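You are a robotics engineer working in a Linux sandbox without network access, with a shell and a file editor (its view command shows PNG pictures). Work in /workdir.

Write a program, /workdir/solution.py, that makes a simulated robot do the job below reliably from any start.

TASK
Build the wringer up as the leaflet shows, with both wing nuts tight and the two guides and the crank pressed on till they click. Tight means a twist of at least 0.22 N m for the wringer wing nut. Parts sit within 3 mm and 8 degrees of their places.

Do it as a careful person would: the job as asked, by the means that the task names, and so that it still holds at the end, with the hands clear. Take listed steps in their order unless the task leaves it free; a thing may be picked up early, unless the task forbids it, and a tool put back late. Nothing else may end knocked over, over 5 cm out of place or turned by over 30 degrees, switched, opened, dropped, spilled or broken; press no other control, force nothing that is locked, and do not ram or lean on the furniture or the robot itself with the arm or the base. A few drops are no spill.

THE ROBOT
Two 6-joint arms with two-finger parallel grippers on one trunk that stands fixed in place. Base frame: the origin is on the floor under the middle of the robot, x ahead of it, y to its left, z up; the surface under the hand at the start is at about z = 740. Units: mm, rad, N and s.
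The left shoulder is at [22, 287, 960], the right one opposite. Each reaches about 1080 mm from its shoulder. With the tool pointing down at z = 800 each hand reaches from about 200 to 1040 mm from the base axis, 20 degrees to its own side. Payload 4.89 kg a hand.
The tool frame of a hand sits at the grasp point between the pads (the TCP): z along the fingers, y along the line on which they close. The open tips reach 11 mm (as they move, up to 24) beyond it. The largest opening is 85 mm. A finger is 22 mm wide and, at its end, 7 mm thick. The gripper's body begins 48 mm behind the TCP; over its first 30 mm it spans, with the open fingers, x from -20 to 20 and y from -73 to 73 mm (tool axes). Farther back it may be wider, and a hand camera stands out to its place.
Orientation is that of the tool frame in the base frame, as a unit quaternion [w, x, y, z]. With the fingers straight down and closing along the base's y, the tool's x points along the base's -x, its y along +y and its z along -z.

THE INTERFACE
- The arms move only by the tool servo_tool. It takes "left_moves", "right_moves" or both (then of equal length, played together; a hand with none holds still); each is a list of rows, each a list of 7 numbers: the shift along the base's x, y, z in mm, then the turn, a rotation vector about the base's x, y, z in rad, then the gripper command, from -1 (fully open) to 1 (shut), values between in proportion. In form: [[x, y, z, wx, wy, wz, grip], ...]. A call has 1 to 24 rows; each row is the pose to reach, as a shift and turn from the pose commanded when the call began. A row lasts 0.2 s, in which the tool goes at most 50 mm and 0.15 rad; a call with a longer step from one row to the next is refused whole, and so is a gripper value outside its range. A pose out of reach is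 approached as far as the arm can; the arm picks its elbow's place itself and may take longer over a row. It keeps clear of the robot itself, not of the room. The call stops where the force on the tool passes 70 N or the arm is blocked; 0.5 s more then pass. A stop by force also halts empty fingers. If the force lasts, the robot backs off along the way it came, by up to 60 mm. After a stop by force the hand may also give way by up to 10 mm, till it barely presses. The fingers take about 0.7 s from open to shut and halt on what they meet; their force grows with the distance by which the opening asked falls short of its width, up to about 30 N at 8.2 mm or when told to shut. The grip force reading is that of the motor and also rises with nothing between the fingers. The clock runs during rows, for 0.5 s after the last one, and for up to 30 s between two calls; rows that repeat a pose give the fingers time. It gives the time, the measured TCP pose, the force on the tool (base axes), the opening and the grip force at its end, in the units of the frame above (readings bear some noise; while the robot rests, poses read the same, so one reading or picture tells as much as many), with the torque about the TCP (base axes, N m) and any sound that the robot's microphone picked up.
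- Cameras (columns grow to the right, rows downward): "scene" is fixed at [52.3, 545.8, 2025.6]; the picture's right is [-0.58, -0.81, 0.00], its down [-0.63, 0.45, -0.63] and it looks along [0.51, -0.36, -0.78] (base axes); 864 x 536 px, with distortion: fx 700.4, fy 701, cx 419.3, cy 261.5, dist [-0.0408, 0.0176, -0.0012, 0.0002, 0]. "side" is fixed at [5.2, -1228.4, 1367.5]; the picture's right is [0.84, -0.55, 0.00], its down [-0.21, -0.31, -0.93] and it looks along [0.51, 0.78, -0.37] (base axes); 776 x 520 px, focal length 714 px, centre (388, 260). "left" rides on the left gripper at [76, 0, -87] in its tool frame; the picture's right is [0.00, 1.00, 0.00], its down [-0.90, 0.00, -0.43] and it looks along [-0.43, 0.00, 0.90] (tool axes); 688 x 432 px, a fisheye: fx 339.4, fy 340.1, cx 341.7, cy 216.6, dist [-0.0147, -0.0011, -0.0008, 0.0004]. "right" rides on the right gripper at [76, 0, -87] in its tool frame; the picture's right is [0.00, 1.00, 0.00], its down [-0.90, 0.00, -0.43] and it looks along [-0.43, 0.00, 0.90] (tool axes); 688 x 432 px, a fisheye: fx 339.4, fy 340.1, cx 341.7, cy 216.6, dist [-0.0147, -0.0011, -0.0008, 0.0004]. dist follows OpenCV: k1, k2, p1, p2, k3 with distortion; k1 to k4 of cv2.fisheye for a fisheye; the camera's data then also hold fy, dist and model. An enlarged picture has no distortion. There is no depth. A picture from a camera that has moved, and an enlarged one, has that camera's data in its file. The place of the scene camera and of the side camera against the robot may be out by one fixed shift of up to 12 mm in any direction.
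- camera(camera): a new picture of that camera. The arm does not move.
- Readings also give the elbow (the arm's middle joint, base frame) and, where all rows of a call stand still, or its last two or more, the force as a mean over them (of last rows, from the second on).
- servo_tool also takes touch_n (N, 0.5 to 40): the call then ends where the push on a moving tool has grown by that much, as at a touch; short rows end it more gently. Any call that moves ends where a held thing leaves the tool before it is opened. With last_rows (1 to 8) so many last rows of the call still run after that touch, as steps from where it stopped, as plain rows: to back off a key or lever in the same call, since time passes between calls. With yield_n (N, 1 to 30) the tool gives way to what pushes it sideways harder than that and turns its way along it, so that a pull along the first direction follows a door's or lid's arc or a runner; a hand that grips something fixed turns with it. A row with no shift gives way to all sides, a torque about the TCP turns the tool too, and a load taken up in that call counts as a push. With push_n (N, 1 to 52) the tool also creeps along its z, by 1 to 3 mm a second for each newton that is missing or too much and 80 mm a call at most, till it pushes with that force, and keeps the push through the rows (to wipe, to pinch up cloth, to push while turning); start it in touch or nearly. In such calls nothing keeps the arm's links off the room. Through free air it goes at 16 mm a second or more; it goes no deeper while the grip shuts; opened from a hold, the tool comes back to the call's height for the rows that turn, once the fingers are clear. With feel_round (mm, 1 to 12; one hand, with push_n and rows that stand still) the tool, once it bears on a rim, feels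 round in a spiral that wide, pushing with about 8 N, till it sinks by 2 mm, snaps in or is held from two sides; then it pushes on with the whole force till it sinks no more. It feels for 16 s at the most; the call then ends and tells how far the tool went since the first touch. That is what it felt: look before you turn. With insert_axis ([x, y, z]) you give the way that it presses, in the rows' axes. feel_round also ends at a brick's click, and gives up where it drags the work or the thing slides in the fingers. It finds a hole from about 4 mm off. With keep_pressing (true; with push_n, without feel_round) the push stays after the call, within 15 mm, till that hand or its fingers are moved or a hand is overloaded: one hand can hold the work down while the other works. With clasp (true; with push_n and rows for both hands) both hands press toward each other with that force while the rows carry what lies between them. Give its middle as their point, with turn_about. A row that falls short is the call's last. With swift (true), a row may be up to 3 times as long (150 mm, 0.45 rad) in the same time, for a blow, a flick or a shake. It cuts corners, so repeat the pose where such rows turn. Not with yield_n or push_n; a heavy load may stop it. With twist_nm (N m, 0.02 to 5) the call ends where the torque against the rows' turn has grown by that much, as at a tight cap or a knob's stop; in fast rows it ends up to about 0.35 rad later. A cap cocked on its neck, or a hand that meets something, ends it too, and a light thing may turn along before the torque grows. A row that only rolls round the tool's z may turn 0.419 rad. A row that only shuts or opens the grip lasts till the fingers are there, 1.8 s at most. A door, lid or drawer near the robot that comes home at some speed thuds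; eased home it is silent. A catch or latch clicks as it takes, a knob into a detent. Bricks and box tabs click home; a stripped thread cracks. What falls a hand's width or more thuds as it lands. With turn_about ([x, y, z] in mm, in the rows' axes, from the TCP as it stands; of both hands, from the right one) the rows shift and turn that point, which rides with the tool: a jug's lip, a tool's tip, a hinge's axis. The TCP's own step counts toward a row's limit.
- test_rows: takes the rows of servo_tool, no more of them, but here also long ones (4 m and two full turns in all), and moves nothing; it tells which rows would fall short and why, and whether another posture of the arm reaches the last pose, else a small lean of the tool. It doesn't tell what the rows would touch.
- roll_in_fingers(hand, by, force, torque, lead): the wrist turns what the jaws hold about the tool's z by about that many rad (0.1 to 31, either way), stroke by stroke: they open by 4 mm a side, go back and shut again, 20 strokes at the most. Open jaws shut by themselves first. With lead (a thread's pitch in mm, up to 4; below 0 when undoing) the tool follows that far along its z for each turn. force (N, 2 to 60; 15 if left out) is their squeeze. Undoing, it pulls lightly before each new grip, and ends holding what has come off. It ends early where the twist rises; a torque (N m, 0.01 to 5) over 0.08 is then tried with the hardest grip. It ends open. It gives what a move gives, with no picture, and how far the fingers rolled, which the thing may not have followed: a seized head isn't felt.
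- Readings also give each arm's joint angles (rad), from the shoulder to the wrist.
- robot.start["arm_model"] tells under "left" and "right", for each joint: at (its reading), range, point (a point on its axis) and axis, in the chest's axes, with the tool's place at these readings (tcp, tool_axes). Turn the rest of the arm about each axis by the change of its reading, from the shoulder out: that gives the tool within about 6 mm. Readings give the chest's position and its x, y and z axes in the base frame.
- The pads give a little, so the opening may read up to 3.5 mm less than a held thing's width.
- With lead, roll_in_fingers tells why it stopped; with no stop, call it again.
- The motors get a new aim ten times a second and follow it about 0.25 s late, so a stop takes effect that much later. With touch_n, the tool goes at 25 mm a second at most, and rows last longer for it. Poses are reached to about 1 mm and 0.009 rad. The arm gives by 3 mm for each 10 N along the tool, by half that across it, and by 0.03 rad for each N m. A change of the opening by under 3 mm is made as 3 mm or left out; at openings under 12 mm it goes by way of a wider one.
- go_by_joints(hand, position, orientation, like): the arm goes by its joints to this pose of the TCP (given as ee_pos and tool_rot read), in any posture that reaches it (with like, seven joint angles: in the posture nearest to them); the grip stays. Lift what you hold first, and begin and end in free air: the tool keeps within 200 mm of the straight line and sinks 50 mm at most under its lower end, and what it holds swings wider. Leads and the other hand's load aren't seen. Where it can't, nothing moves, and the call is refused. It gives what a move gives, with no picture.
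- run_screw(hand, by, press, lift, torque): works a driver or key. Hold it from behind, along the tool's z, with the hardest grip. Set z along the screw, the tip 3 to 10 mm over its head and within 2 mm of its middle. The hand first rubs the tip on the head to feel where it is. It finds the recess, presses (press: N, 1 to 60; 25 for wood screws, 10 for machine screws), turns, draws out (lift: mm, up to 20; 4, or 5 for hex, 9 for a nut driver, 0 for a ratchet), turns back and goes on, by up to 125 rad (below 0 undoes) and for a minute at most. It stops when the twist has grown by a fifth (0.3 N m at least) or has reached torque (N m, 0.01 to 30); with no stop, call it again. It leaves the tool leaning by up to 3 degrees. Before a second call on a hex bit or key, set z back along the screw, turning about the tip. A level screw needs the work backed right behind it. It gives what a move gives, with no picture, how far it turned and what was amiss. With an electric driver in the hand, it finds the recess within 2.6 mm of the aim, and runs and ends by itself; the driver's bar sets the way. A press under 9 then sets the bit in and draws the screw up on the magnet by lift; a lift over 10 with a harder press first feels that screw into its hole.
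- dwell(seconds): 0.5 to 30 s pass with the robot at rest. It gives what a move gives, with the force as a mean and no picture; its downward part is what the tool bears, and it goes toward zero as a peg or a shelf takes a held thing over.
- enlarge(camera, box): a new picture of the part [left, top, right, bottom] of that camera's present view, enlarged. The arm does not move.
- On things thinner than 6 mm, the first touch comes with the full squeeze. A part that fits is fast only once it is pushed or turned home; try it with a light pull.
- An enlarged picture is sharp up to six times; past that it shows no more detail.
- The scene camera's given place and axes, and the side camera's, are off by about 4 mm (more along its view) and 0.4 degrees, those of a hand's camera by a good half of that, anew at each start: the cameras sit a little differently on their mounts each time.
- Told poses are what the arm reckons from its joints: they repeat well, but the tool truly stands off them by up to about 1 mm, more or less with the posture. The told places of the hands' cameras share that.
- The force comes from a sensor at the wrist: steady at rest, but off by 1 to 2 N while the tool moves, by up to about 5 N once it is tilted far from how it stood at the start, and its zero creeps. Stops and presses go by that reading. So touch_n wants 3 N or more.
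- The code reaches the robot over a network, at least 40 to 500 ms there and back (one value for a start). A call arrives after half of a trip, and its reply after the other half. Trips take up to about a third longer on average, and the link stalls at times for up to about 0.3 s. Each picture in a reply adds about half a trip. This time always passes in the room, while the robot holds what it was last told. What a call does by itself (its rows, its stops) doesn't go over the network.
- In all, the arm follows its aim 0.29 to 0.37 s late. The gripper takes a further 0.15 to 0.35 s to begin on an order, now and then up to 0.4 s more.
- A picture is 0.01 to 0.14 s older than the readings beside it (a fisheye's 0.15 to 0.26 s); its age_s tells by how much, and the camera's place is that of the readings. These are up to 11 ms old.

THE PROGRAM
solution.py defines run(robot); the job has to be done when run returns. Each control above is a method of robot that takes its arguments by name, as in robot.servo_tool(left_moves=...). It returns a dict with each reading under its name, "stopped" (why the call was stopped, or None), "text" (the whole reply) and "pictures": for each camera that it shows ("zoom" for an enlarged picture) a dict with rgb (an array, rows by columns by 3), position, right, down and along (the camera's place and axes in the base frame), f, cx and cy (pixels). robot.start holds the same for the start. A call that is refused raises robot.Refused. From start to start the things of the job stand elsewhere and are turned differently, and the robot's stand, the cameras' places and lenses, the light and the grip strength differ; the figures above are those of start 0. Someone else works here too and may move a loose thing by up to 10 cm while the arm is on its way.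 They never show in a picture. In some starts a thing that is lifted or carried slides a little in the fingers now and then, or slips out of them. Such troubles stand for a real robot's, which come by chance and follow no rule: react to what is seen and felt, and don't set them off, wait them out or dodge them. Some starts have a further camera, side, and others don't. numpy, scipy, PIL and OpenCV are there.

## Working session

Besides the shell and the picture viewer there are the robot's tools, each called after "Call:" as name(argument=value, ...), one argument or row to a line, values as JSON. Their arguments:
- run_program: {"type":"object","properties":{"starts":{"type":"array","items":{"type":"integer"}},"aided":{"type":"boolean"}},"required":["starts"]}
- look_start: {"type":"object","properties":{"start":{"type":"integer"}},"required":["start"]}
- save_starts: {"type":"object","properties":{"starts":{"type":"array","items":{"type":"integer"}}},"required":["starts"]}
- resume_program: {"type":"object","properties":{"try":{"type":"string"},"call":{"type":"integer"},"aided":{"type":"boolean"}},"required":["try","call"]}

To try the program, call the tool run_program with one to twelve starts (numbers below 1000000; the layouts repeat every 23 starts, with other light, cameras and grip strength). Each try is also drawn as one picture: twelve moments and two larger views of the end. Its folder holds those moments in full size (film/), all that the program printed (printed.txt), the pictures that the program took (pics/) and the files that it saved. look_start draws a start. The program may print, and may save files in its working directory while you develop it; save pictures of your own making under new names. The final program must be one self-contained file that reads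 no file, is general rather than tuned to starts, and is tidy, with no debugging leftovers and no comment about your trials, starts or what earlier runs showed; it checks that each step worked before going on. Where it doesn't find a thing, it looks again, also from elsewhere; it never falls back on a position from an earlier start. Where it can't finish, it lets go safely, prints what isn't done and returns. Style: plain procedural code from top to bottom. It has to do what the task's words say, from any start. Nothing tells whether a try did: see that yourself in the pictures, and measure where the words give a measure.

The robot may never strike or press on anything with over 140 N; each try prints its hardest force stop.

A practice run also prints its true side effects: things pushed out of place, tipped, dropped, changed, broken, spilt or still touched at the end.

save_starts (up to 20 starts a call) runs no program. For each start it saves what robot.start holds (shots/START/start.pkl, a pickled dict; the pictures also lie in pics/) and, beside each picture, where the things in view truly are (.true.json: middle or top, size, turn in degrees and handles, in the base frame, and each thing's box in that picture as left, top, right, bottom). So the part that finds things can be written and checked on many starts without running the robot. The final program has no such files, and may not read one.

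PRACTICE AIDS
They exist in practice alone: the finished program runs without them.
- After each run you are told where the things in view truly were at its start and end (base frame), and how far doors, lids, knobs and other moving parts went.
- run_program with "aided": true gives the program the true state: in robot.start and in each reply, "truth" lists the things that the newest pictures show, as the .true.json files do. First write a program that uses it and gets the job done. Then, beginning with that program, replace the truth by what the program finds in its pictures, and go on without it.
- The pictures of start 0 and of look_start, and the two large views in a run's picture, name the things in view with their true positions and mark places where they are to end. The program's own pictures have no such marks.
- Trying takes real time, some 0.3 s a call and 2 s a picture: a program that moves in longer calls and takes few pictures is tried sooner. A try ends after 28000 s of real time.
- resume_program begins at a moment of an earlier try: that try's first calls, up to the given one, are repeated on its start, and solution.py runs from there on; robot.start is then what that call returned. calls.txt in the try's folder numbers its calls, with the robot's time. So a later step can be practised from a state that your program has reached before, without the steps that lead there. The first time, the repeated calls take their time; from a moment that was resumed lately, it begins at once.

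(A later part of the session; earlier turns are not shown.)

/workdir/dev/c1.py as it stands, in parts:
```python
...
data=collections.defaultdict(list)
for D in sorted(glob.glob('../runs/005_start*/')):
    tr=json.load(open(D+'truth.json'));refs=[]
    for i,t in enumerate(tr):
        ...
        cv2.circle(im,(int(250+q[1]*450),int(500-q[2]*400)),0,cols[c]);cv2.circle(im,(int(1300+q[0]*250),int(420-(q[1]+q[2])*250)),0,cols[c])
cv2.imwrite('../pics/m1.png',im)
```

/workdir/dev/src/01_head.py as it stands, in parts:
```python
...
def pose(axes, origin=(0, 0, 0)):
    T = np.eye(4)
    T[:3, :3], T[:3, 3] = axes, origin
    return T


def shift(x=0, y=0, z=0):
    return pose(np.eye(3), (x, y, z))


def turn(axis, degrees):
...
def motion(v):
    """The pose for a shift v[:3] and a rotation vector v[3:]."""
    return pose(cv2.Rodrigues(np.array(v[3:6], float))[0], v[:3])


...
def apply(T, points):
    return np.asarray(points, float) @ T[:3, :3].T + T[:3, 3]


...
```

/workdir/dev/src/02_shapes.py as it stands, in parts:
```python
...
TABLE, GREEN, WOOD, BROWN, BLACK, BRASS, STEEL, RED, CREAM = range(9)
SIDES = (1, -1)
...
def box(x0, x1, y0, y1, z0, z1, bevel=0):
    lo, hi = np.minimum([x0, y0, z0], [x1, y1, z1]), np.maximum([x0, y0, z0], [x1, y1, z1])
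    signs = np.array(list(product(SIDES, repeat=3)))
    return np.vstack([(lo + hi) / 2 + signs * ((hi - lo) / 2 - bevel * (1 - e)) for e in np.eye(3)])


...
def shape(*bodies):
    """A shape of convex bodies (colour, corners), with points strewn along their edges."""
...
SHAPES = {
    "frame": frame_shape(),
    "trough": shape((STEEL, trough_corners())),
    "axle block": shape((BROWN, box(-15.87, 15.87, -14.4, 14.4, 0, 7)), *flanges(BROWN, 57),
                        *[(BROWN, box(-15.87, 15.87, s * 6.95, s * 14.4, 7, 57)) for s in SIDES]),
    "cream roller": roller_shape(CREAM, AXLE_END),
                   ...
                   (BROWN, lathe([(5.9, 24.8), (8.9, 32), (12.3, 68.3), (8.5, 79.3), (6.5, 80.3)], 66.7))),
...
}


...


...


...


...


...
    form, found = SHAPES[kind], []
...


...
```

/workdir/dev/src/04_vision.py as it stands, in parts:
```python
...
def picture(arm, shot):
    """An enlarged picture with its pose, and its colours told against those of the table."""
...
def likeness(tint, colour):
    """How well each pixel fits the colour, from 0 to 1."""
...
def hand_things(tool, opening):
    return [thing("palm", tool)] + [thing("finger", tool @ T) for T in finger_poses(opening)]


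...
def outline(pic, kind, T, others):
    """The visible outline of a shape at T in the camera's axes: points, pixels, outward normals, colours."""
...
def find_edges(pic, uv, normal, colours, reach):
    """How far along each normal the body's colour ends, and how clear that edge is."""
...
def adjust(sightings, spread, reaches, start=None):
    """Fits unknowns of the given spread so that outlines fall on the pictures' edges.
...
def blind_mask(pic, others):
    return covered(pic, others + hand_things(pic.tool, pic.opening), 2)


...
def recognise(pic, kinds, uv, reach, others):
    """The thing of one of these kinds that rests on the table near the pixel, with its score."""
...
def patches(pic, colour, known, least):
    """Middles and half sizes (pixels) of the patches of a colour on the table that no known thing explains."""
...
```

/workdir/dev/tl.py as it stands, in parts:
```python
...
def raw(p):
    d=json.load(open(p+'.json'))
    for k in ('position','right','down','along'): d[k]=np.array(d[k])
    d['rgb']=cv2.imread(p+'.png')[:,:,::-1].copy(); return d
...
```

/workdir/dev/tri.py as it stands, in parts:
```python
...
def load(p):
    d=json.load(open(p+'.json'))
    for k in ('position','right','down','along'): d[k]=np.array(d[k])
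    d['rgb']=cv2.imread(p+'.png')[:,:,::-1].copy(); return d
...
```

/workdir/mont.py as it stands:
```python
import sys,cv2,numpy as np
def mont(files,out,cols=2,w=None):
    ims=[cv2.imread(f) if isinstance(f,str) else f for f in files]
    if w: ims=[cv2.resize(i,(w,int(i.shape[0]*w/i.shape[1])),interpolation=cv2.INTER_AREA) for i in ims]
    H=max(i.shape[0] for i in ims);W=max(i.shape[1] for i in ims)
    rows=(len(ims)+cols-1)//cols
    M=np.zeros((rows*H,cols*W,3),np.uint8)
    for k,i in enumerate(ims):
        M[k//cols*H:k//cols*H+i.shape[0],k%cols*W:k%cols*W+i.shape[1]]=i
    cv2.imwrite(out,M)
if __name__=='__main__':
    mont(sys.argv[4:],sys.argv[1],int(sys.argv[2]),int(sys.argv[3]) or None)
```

```bash
cd /workdir/dev; python3 - <<'E'
s=open('src/02_shapes.py').read()
s=s[:s.rindex('}\n')]+'''    "leaflet": shape((STEEL, apply(turn("y", 30), box(0, 3, -211, 211, 0, 301)))),
    "rack": shape((WOOD, box(-61, 61, -139, 139, 0, 4)),
                  *[(WOOD, box(x - 6.6, x + 6.6, s * 107, s * 122, 4, 36)) for x in (-50.4, -23.6, 23.6, 50.4) for s in SIDES]),
    "pad": shape((BLACK, box(-11, 11, 0, 7.5, -37.5, 0))),
    "finger": shape((BLACK, box(-11.5, 11.5, -0.4, 8, -38, 0.5)),
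                    (BLACK, np.vstack([box(-8, 8, 7, 12, -30, -6), box(-14, 14, 2, 18, -50, -38)])),
                    (BLACK, np.vstack([box(-20, 20, 1, 32, -55, -40), box(-20, 20, -12, 40, -75, -75)]))),
    "palm": shape((BLACK, box(-22, 22, -40, 40, -90, -62))),
}


def thing(kind, T):
    return Record(kind=kind, pose=T)


def middle(item):
    return apply(item.pose, SHAPES[item.kind].middle)


def tip(opening):
    """How far the finger tips reach beyond the TCP."""
    return np.sqrt(57.5 ** 2 - (opening / 2 - 5.7) ** 2) - 33


def finger_poses(opening):
    return [turn("z", a) @ shift(0, opening / 2, tip(opening)) for a in (0, 180)]


def rests(kind, *ways):
    """The ways in which a thing lies on the table: (pose, yaws that look different, how unlikely)."""
    form, found = SHAPES[kind], []
    for T, span, doubt in ways:
        x, y, _ = apply(T, form.middle)
        T = shift(-x, -y, T[2, 3] - apply(T, form.corners)[:, 2].min()) @ T
        found.append((T, np.arange(-span / 2, span / 2, 4 if form.radius > 80 else 10), doubt))
    return found


UPRIGHT, ON_SIDE = np.eye(4), turn("x", 90)
RESTS = {kind: rests(kind, *ways) for kind, ways in {
    "frame": [(UPRIGHT, 96, 0)],
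    "leaflet": [(UPRIGHT, 96, 0)],
    "trough": [(UPRIGHT, 180, 0)],
    "axle block": [(UPRIGHT, 180, 0), (ON_SIDE, 360, 0.05), (turn("y", 90), 360, 0.05), (turn("x", 180), 180, 0.08)],
    "cream roller": [(ON_SIDE, 360, 0.01), (shift(z=6) @ ON_SIDE, 360, 0)],
    "red roller": [(ON_SIDE, 180, 0.01), (shift(z=6) @ ON_SIDE, 180, 0)],
    "pressure block": [(UPRIGHT, 180, 0), (ON_SIDE, 360, 0.05), (turn("y", 90), 360, 0.05)],
    "spring": [(UPRIGHT, 1, 0), (ON_SIDE, 180, 0.05)],
    "yoke": [(UPRIGHT, 180, 0)],
    "wing nut": [(UPRIGHT, 180, 0), (ON_SIDE, 360, 0), (turn("x", 121), 360, 0.05)],
    "feed board": [(UPRIGHT, 180, 0)],
    "guide": [(UPRIGHT, 1, 0), (turn("x", 93.5), 360, 0), (turn("x", 180), 1, 0.05)],
    "crank": [(turn("x", 87), 360, 0), (turn("x", -87), 360, 0)],
}.items()}
ON_TABLE = (8, 8, 0.3, 0.004, 0.004, 0.2)

world = Record()


'''
open('src/02_shapes.py','w').write(s)
E
cat >> tl.py <<'E'
def fake_arm(name): return Record(name=name,table_tint=None,camera_error=np.eye(4))
def loadpic(p,arm):
    d=raw(p);q=d[arm.name+'_tool_rot'];arm.tool=pose(Rotation.from_quat(q[1:]+q[:1]).as_matrix(),d[arm.name+'_ee_pos']);arm.opening=d[arm.name+'_opening']
    pic=picture(arm,d);pic.rgb=d['rgb'];return pic
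def overlay(pic,items,others=[],text=''):
    im=pic.rgb[:,:,::-1].copy()
    for it in items:
        P,uv,n,c=outline(pic,it.kind,inv(pic.eye)@it.pose,others+(hand_things(pic.tool,pic.opening) if it.kind!='pad' else []))
        if len(P)<3: continue
        o,w=find_edges(pic,uv,n,c,np.full(len(P),4.))
        for a,b in zip(uv,w): cv2.circle(im,(int(a[0]*8),int(a[1]*8)),10,(255,255,0) if b>.2 else (0,0,255),-1,cv2.LINE_AA,3)
    cv2.putText(im,text,(5,30),0,1,(255,255,255),2);return im
def classes(pic):
    cols=np.array([(150,200,200),(0,160,0),(0,128,255),(40,60,140),(0,0,0),(0,255,255),(255,150,0),(0,0,255),(255,255,255),(255,0,255)],np.uint8)
    return cols[np.argmax([likeness(pic.tint,c)*(.9 if c in(STEEL,CREAM) else 1) for c in range(9)]+[np.full(pic.tint.shape[:2],.3)],0)]
E
cat > c2.py <<'E'
from tl import *
import time,pickle
world.table_z=740;ims=[];cal={}
for D in sorted(glob.glob('../runs/005_start*/')):
    tr=json.load(open(D+'truth.json'));arms={h:fake_arm(h) for h in('left','right')}
    S=[loadpic(D+f's{k}',arms['right' if k<3 else 'left']) for k in range(6)]
    ims.append(classes(S[3 if D.endswith(('10/','t8/')) else 2]))
    y=tr[4]['centre'][1];world.table=np.array([[580,y-980],[1190,y+380]])
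    t0=time.time()
    c=[(abs(uv[0]-344),k,uv) for k,p in enumerate(S) for a,uv,r in patches(p,GREEN,blind_mask(p,[]),25000)]
    _,k,uv=min(c,key=lambda a:a[0]);sc,fr=recognise(S[k],['frame'],uv,120,[])
    c=[(a,k,uv) for k,p in enumerate(S) for a,uv,r in patches(p,STEEL,blind_mask(p,[fr]),20000)]
    _,k,uv=max(c,key=lambda a:a[0]);s2,lf=recognise(S[k],['leaflet'],uv,250,[fr])
    print(D[-8:],round(sc,2),fr.pose[:3,3],np.degrees(fr.pose[1,0]).round(2),round(s2,2),lf and lf.pose[:3,3],lf and np.degrees(lf.pose[1,0]).round(1),round(time.time()-t0,1))
    for h,arm in arms.items():
        C=[loadpic(D+f'c{h}{j}',arm) for j in range(4)]
        sight=[(p,'frame',lambda x,p=p,j=j:inv(p.told@motion(x[:6])@motion(x[12+6*j:18+6*j]))@fr.pose@motion(x[6:12]),hand_things(p.tool,p.opening)) for j,p in enumerate(C)]
        x,ag=adjust(sight,[1.5]*3+[.004]*3+[8,8,2,.0005,.0005,.05]+([.2]*3+[.0004]*3)*4,(6,4,3,2,1,.6,.5))
        arm.camera_error=motion(x[:6]);cal[D,h]=(arm.camera_error,fr.pose@motion(x[6:12]),lf)
        o=[]
        for j in range(3):
            p=loadpic(D+f'g{h}{j}',arm)
            xx,a2=adjust([(p,'pad',lambda x,s=s:inv(p.eye)@p.tool@shift(*x[:3])@finger_poses(p.opening)[s],[]) for s in (0,1)],[3,3,3],(3,2,1,.5,.3))
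            o+=[xx,round(a2,2)]
        print('  ',h[0],round(ag,2),x[:3],x[3:6]*1000,cal[D,h][1][:3,3],*o)
im=overlay(p,[thing('pad',p.tool@shift(*xx)@T) for T in finger_poses(p.opening)]);ims.append(cv2.resize(im[180:460,20:300],(688,688)))
mont(ims,'../pics/m1.png',4,440);pickle.dump(cal,open('cal.pkl','wb'))
E
time python3 c2.py
```

```text
start10/ 0.82 [851.98  48.67 739.56] -0.31 0.69 [985.16 333.89 741.55] 6.6 0.8
   l 0.67 [-0.81  2.18  0.33] [-5.33  0.72  0.33] [851.02  49.66 738.24] [-0.61 -0.93 -3.14] 0.59 [ 1.39 -0.73 -3.68] 0.45 [ 0.89 -0.73 -3.27] 0.52
   r 0.64 [ 1.32 -0.07 -0.82] [ 3.08  0.48 -6.31] [850.43  50.82 738.6 ] [-0.16 -0.43 -3.25] 0.51 [ 1.3   0.15 -4.73] 0.46 [ 0.72  0.18 -4.24] 0.5
start11/ 0.75 [852.26  48.93 739.54] -0.65 0 None None 0.6
   l 0.68 [-1.47  2.42 -4.83] [ 3.74 -6.09 -0.79] [849.45  50.28 736.95] [-0.47  0.87 -2.89] 0.54 [-0.04  0.99 -3.5 ] 0.62 [ 0.48  1.13 -3.58] 0.52
   r 0.65 [ 0.27  0.53 -6.08] [ 5.9   1.85 -0.72] [849.71  50.05 737.47] [ 0.52  0.59 -4.45] 0.37 [-0.28  0.56 -3.74] 0.46 [-0.41  0.53 -3.62] 0.47
start14/ 0.81 [850.38 -51.66 739.71] 0.11 0.78 [1021.21  277.08  741.46] -1.2 0.8
   l 0.65 [-2.59  1.44 -3.43] [ 2.13 -0.51  3.93] [850.79 -50.96 737.55] [ 1.84 -1.   -2.91] 0.46 [ 1.67 -1.09 -2.95] 0.54 [ 1.67 -1.13 -3.  ] 0.54
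   r 0.65 [ 0.92 -0.29  0.34] [-0.22 -0.66  1.9 ] [850.39 -49.78 738.92] [ 1.36 -0.03 -3.29] 0.44 [ 1.27 -0.05 -3.31] 0.46 [ 1.44 -0.08 -3.52] 0.48
start17/ 0.8 [ 851.99 -101.    739.4 ] 0.28 0.79 [1067.42  281.79  741.57] -0.1 0.7
   l 0.66 [ 0.16  0.91 -3.19] [-1.25 -0.9   2.59] [851.29 -99.59 737.46] [-1.47 -0.02 -1.86] 0.45 [ 1.45 -0.24 -2.81] 0.45 [ 1.59 -0.26 -2.89] 0.47
   r 0.66 [ 0.61 -0.03 -2.23] [2.36 0.41 0.97] [851.02 -99.4  738.24] [ 0.27  1.06 -3.71] 0.45 [ 1.98  0.95 -3.28] 0.43 [ 1.49  0.94 -2.88] 0.47
start23/ 0.75 [846.93 -96.08 739.59] -0.06 0.78 [1055.9   292.9   741.53] 3.2 0.7
   l 0.66 [-3.07  0.67 -2.73] [ 3.78 -0.67  4.81] [ 849.47 -101.21  736.95] [-0.18 -0.87 -3.49] 0.5 [ 0.4  -0.89 -2.88] 0.47 [ 0.72 -0.96 -3.12] 0.47
   r 0.64 [-3.42  3.15 -3.44] [ 4.37 -4.73  4.31] [849.04 -99.65 736.06] [-0.33 -0.69 -1.44] 0.38 [ 1.84 -1.2  -2.  ] 0.48 [ 1.64 -1.26 -1.78] 0.49
_start8/ 0.75 [849.85 353.27 739.53] -0.3 0.34 [1035.35  777.93  741.46] -43.9 0.8
   l 0.67 [-1.71  2.6  -6.41] [ 8.97 -3.34 -0.18] [847.86 349.45 736.53] [ 1.1  -0.53 -4.55] 0.47 [ 0.18 -0.49 -2.95] 0.52 [ 0.28 -0.47 -3.08] 0.47
   r 0.65 [-1.78  1.52 -0.73] [3.63 5.38 5.36] [849.72 350.08 734.62] [-0.36 -1.8  -0.33] 0.33 [ 1.46 -2.15 -2.05] 0.52 [-2.   -0.49  0.78] 0.27
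real	0m16.659s
user	0m23.053s
sys	0m0.726s
```

View /workdir/pics/m1.png

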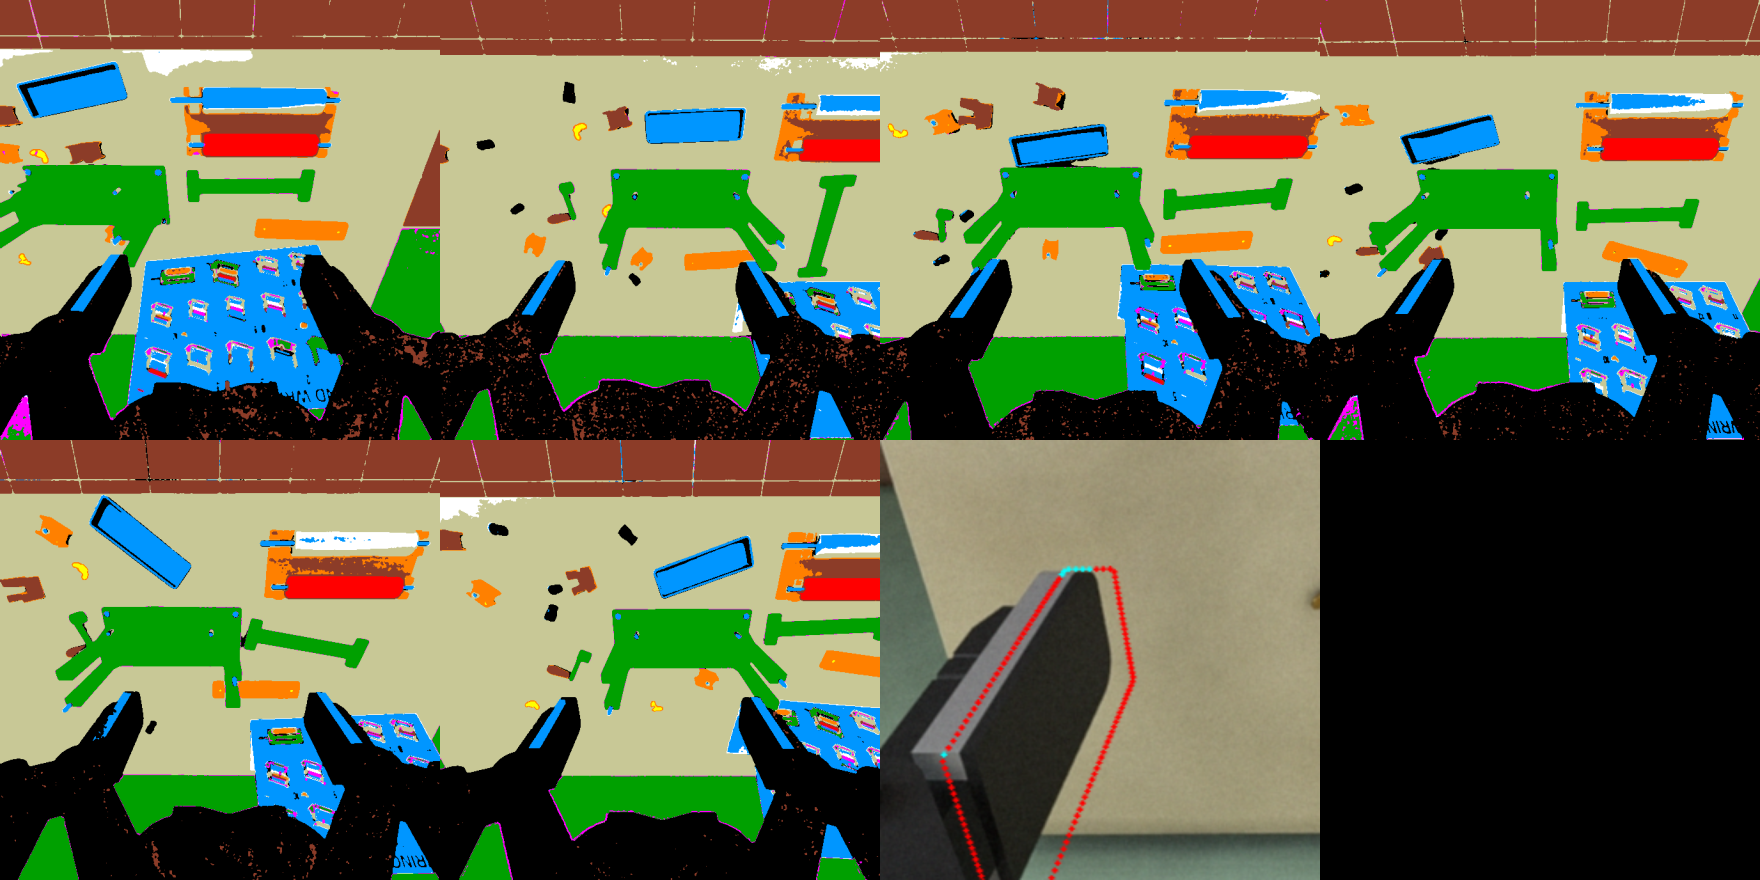

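```bash
cd /workdir && ls && ls dev dev/src && wc -l dev/src/* && cat dev/src/01_head.py
```

```text
dev
mont.py
pics
runs
shots
solution.py
start0
dev:
c1.py
c2.py
cal.pkl
col.pkl
d2.py
dims.py
e1.py
e2.py
e3.py
geo.py
lib0.py
src
tl.py
tri.py

dev/src:
01_head.py
02_shapes.py
04_vision.py
   60 dev/src/01_head.py
  165 dev/src/02_shapes.py
  288 dev/src/04_vision.py
  513 total
"""Builds the hand wringer in the order of its leaflet.

The hand cameras find every part by matching its shape to the pictures. A part is picked up,
put down and taken anew until it lies well in a hand that reaches its place, and is then
fitted by sight and by touch. Lengths are in mm; a pose is a 4 x 4 matrix.
"""
from itertools import product
from types import SimpleNamespace as Record

import cv2
import numpy as np
from numpy.linalg import inv, norm
from scipy.spatial import ConvexHull
from scipy.spatial.transform import Rotation


# ---------------------------------------------------------------- poses

def pose(axes, origin=(0, 0, 0)):
    T = np.eye(4)
    T[:3, :3], T[:3, 3] = axes, origin
    return T


def shift(x=0, y=0, z=0):
    return pose(np.eye(3), (x, y, z))


def turn(axis, degrees):
    i, j = {"x": (1, 2), "y": (2, 0), "z": (0, 1)}[axis]
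    T = np.eye(4)
    T[i, i] = T[j, j] = np.cos(np.radians(degrees))
    T[j, i] = np.sin(np.radians(degrees))
    T[i, j] = -T[j, i]
    return T


def motion(v):
    """The pose for a shift v[:3] and a rotation vector v[3:]."""
    return pose(cv2.Rodrigues(np.array(v[3:6], float))[0], v[:3])


def nudged(T, v):
    """T shifted, and turned about its own origin, along the outer axes."""
    return pose(motion(v)[:3, :3] @ T[:3, :3], T[:3, 3] + v[:3])


def between(A, B):
    """The nudge that takes A to B."""
    return np.r_[B[:3, 3] - A[:3, 3], Rotation.from_matrix(B[:3, :3] @ A[:3, :3].T).as_rotvec()]


def apply(T, points):
    return np.asarray(points, float) @ T[:3, :3].T + T[:3, 3]


def unit(v):
    return v / (norm(v, axis=-1, keepdims=True) + 1e-12)
```

```bash
cd /workdir && cat dev/src/02_shapes.py
```

```text
# ---------------------------------------------------------------- shapes

TABLE, GREEN, WOOD, BROWN, BLACK, BRASS, STEEL, RED, CREAM = range(9)
SIDES = (1, -1)

# The frame's axes: origin on the table between the uprights, x away from the feed board,
# y along the rollers and away from the crank.
BASE_TOP, SLOT_FLOOR, POST_TOP, STUD_TOP = 12, 82, 205.5, 228
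UPRIGHT_Y, STUD_X = 120, 23.2
PIN_X, PIN_Y, PIN_FOOT, PIN_TOP = -56.5, 85.7, 99, 124
AXLE_Z, AXLE_END = 95, 160


def box(x0, x1, y0, y1, z0, z1, bevel=0):
    lo, hi = np.minimum([x0, y0, z0], [x1, y1, z1]), np.maximum([x0, y0, z0], [x1, y1, z1])
    signs = np.array(list(product(SIDES, repeat=3)))
    return np.vstack([(lo + hi) / 2 + signs * ((hi - lo) / 2 - bevel * (1 - e)) for e in np.eye(3)])


def lathe(profile, x=0, y=0):
    """A round body along z, from pairs of radius and height."""
    a = np.arange(28) * 2 * np.pi / 28
    return np.vstack([np.c_[x + r * np.cos(a), y + r * np.sin(a), z + 0 * a] for r, z in profile])


def shape(*bodies):
    """A shape of convex bodies (colour, corners), with points strewn along their edges."""
    corners = np.vstack([points for _, points in bodies])
    lo, hi = corners.min(0), corners.max(0)
    spacing = np.clip(norm(hi - lo) / 70, 1, 3)
    planes, hulls, rows = [], [], []
    for k, (colour, points) in enumerate(bodies):
        hull = ConvexHull(points)
        planes.append(np.unique(hull.equations.round(5), axis=0))
        hulls.append(points[hull.vertices])
        for i, neighbours in enumerate(hull.neighbors):
            for j in neighbours[neighbours > i]:
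                n1, n2 = hull.equations[[i, j], :3]
                if n1 @ n2 < 0.99999:
                    a, b = points[np.intersect1d(hull.simplices[i], hull.simplices[j])]
                    count = max(1, int(norm(b - a) / spacing))
                    rows += [np.r_[a + (b - a) * (m + 0.5) / count, unit(b - a), n1, n2, colour, k]
                             for m in range(count)]
    rows = np.array(rows)
    for k, p in enumerate(planes):
        rows = rows[(rows[:, 13] == k) | ((rows[:, :3] @ p[:, :3].T + p[:, 3]).max(1) > 0.05)]
    return Record(planes=planes, hulls=hulls, colours=[colour for colour, _ in bodies],
                  corners=np.vstack(hulls), middle=(lo + hi) / 2, radius=norm(hi - lo) / 2,
                  points=rows[:, :3], along=rows[:, 3:6], face1=rows[:, 6:9], face2=rows[:, 9:12],
                  colour=rows[:, 12].astype(int))


def frame_shape():
    bodies = [(GREEN, box(-75.3, 60.3, -146, 146, 0, BASE_TOP, 2.6))]
    for s in SIDES:
        y0, y1 = s * UPRIGHT_Y - 10.85, s * UPRIGHT_Y + 10.85
        foot = np.vstack([box(-48.6, 48.6, y0, y1, 11, 11), box(-31, 31, y0, y1, SLOT_FLOOR, SLOT_FLOOR)])
        bodies += [(GREEN, box(k * 15.35, k * 31.05, y0, y1, SLOT_FLOOR, POST_TOP)) for k in SIDES]
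        bodies += [
            (GREEN, foot),
            (GREEN, lathe([(8, BASE_TOP), (8, PIN_FOOT)], PIN_X, s * PIN_Y)),
            (STEEL, lathe([(4, PIN_FOOT), (4, PIN_TOP - 1), (3, PIN_TOP)], PIN_X, s * PIN_Y)),
            (STEEL, lathe([(3, POST_TOP), (3, STUD_TOP - 1), (2, STUD_TOP)], -s * STUD_X, s * UPRIGHT_Y))]
    return shape(*bodies)


def flanges(colour, height):
    return [(colour, box(k * 11.85, k * 15.87, s * 14.4, s * 21.5, 0, height)) for k in SIDES for s in SIDES]


def roller_shape(colour, end):
    return shape((colour, lathe([(19, -102), (20, -101), (20, 101), (19, 102)])),
                 (STEEL, lathe([(5, -133), (6, -132), (6, -102)])),
                 (STEEL, lathe([(6, 102), (6, end - 1), (5, end)])))


def wing(side):
    outline = [(7, 2.5), (11.6, 3.6), (16.8, 10.4), (16.8, 15.4), (13.8, 18.8), (10.6, 17.8), (6.5, 9.7)]
    return BRASS, np.array([[side * x, y, z] for x, z in outline for y in (-1.6, 1.6)])


def trough_corners():
    outline = [(90, 22.5), (89.3, 25), (87.5, 26.8), (85, 27.5)]
    return np.array([[k * x, s * y, z] for x, y in outline for k in SIDES for s in SIDES for z in (0, 23.8)])


SHAPES = {
    "frame": frame_shape(),
    "trough": shape((STEEL, trough_corners())),
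    "axle block": shape((BROWN, box(-15.87, 15.87, -14.4, 14.4, 0, 7)), *flanges(BROWN, 57),
                        *[(BROWN, box(-15.87, 15.87, s * 6.95, s * 14.4, 7, 57)) for s in SIDES]),
    "cream roller": roller_shape(CREAM, AXLE_END),
    "red roller": roller_shape(RED, 133),
    "pressure block": shape((WOOD, box(-15.87, 15.87, -14.4, 14.4, 0, 29.4)), *flanges(WOOD, 29.4),
                            (STEEL, lathe([(5, 29.4), (5, 39), (3.5, 41.1)]))),
    "spring": shape((BLACK, lathe([(8.5, 0.3), (9.5, 1.5), (9.5, 29.5), (8.5, 30.7)]))),
    "yoke": shape((GREEN, box(-108, 108, -15, 15, 0, 12, 0.5)),
                  *[(GREEN, box(s * 108, s * 131, -34, 34, 0, 12, 0.5)) for s in SIDES]),
    "wing nut": shape((BRASS, lathe([(7.8, 0), (7.3, 9.5)])), wing(1), wing(-1)),
    "feed board": shape((WOOD, box(-103, 103, -21, 21, 0, 12, 0.5))),
    "guide": shape((BLACK, lathe([(11, 0), (11, 13.1), (8.45, 20)])),
                   (BLACK, lathe([(8.45, 20), (8.15, 25)])),
                   (BLACK, lathe([(8.15, 25), (9.5, 30), (9.85, 32.1), (8.5, 33.1)]))),
    "crank": shape((GREEN, lathe([(12, 0), (12, 24), (10.5, 26)])),
                   (GREEN, box(0, 74, -7.2, 7.2, 17.5, 24.8)),
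                   (BROWN, lathe([(5.9, 24.8), (8.9, 32), (12.3, 68.3), (8.5, 79.3), (6.5, 80.3)], 66.7))),
    "leaflet": shape((STEEL, apply(turn("y", 30), box(0, 3, -211, 211, 0, 301)))),
    "rack": shape((WOOD, box(-61, 61, -139, 139, 0, 4)),
                  *[(WOOD, box(x - 6.6, x + 6.6, s * 107, s * 122, 4, 36)) for x in (-50.4, -23.6, 23.6, 50.4) for s in SIDES]),
    "pad": shape((BLACK, box(-11, 11, 0, 7.5, -37.5, 0))),
    "finger": shape((BLACK, box(-11.5, 11.5, -0.4, 8, -38, 0.5)),
                    (BLACK, np.vstack([box(-8, 8, 7, 12, -30, -6), box(-14, 14, 2, 18, -50, -38)])),
                    (BLACK, np.vstack([box(-20, 20, 1, 32, -55, -40), box(-20, 20, -12, 40, -75, -75)]))),
    "palm": shape((BLACK, box(-22, 22, -40, 40, -90, -62))),
}


def thing(kind, T):
    return Record(kind=kind, pose=T)


def middle(item):
    return apply(item.pose, SHAPES[item.kind].middle)


def tip(opening):
    """How far the finger tips reach beyond the TCP."""
    return np.sqrt(57.5 ** 2 - (opening / 2 - 5.7) ** 2) - 33


def finger_poses(opening):
    return [turn("z", a) @ shift(0, opening / 2, tip(opening)) for a in (0, 180)]


def rests(kind, *ways):
    """The ways in which a thing lies on the table: (pose, yaws that look different, how unlikely)."""
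    form, found = SHAPES[kind], []
    for T, span, doubt in ways:
        x, y, _ = apply(T, form.middle)
        T = shift(-x, -y, T[2, 3] - apply(T, form.corners)[:, 2].min()) @ T
        found.append((T, np.arange(-span / 2, span / 2, 4 if form.radius > 80 else 10), doubt))
    return found


UPRIGHT, ON_SIDE = np.eye(4), turn("x", 90)
RESTS = {kind: rests(kind, *ways) for kind, ways in {
    "frame": [(UPRIGHT, 96, 0)],
    "leaflet": [(UPRIGHT, 96, 0)],
    "trough": [(UPRIGHT, 180, 0)],
    "axle block": [(UPRIGHT, 180, 0), (ON_SIDE, 360, 0.05), (turn("y", 90), 360, 0.05), (turn("x", 180), 180, 0.08)],
    "cream roller": [(ON_SIDE, 360, 0.01), (shift(z=6) @ ON_SIDE, 360, 0)],
    "red roller": [(ON_SIDE, 180, 0.01), (shift(z=6) @ ON_SIDE, 180, 0)],
    "pressure block": [(UPRIGHT, 180, 0), (ON_SIDE, 360, 0.05), (turn("y", 90), 360, 0.05)],
    "spring": [(UPRIGHT, 1, 0), (ON_SIDE, 180, 0.05)],
    "yoke": [(UPRIGHT, 180, 0)],
    "wing nut": [(UPRIGHT, 180, 0), (ON_SIDE, 360, 0), (turn("x", 121), 360, 0.05)],
    "feed board": [(UPRIGHT, 180, 0)],
    "guide": [(UPRIGHT, 1, 0), (turn("x", 93.5), 360, 0), (turn("x", 180), 1, 0.05)],
    "crank": [(turn("x", 87), 360, 0), (turn("x", -87), 360, 0)],
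}.items()}
ON_TABLE = (8, 8, 0.3, 0.004, 0.004, 0.2)

world = Record()
```

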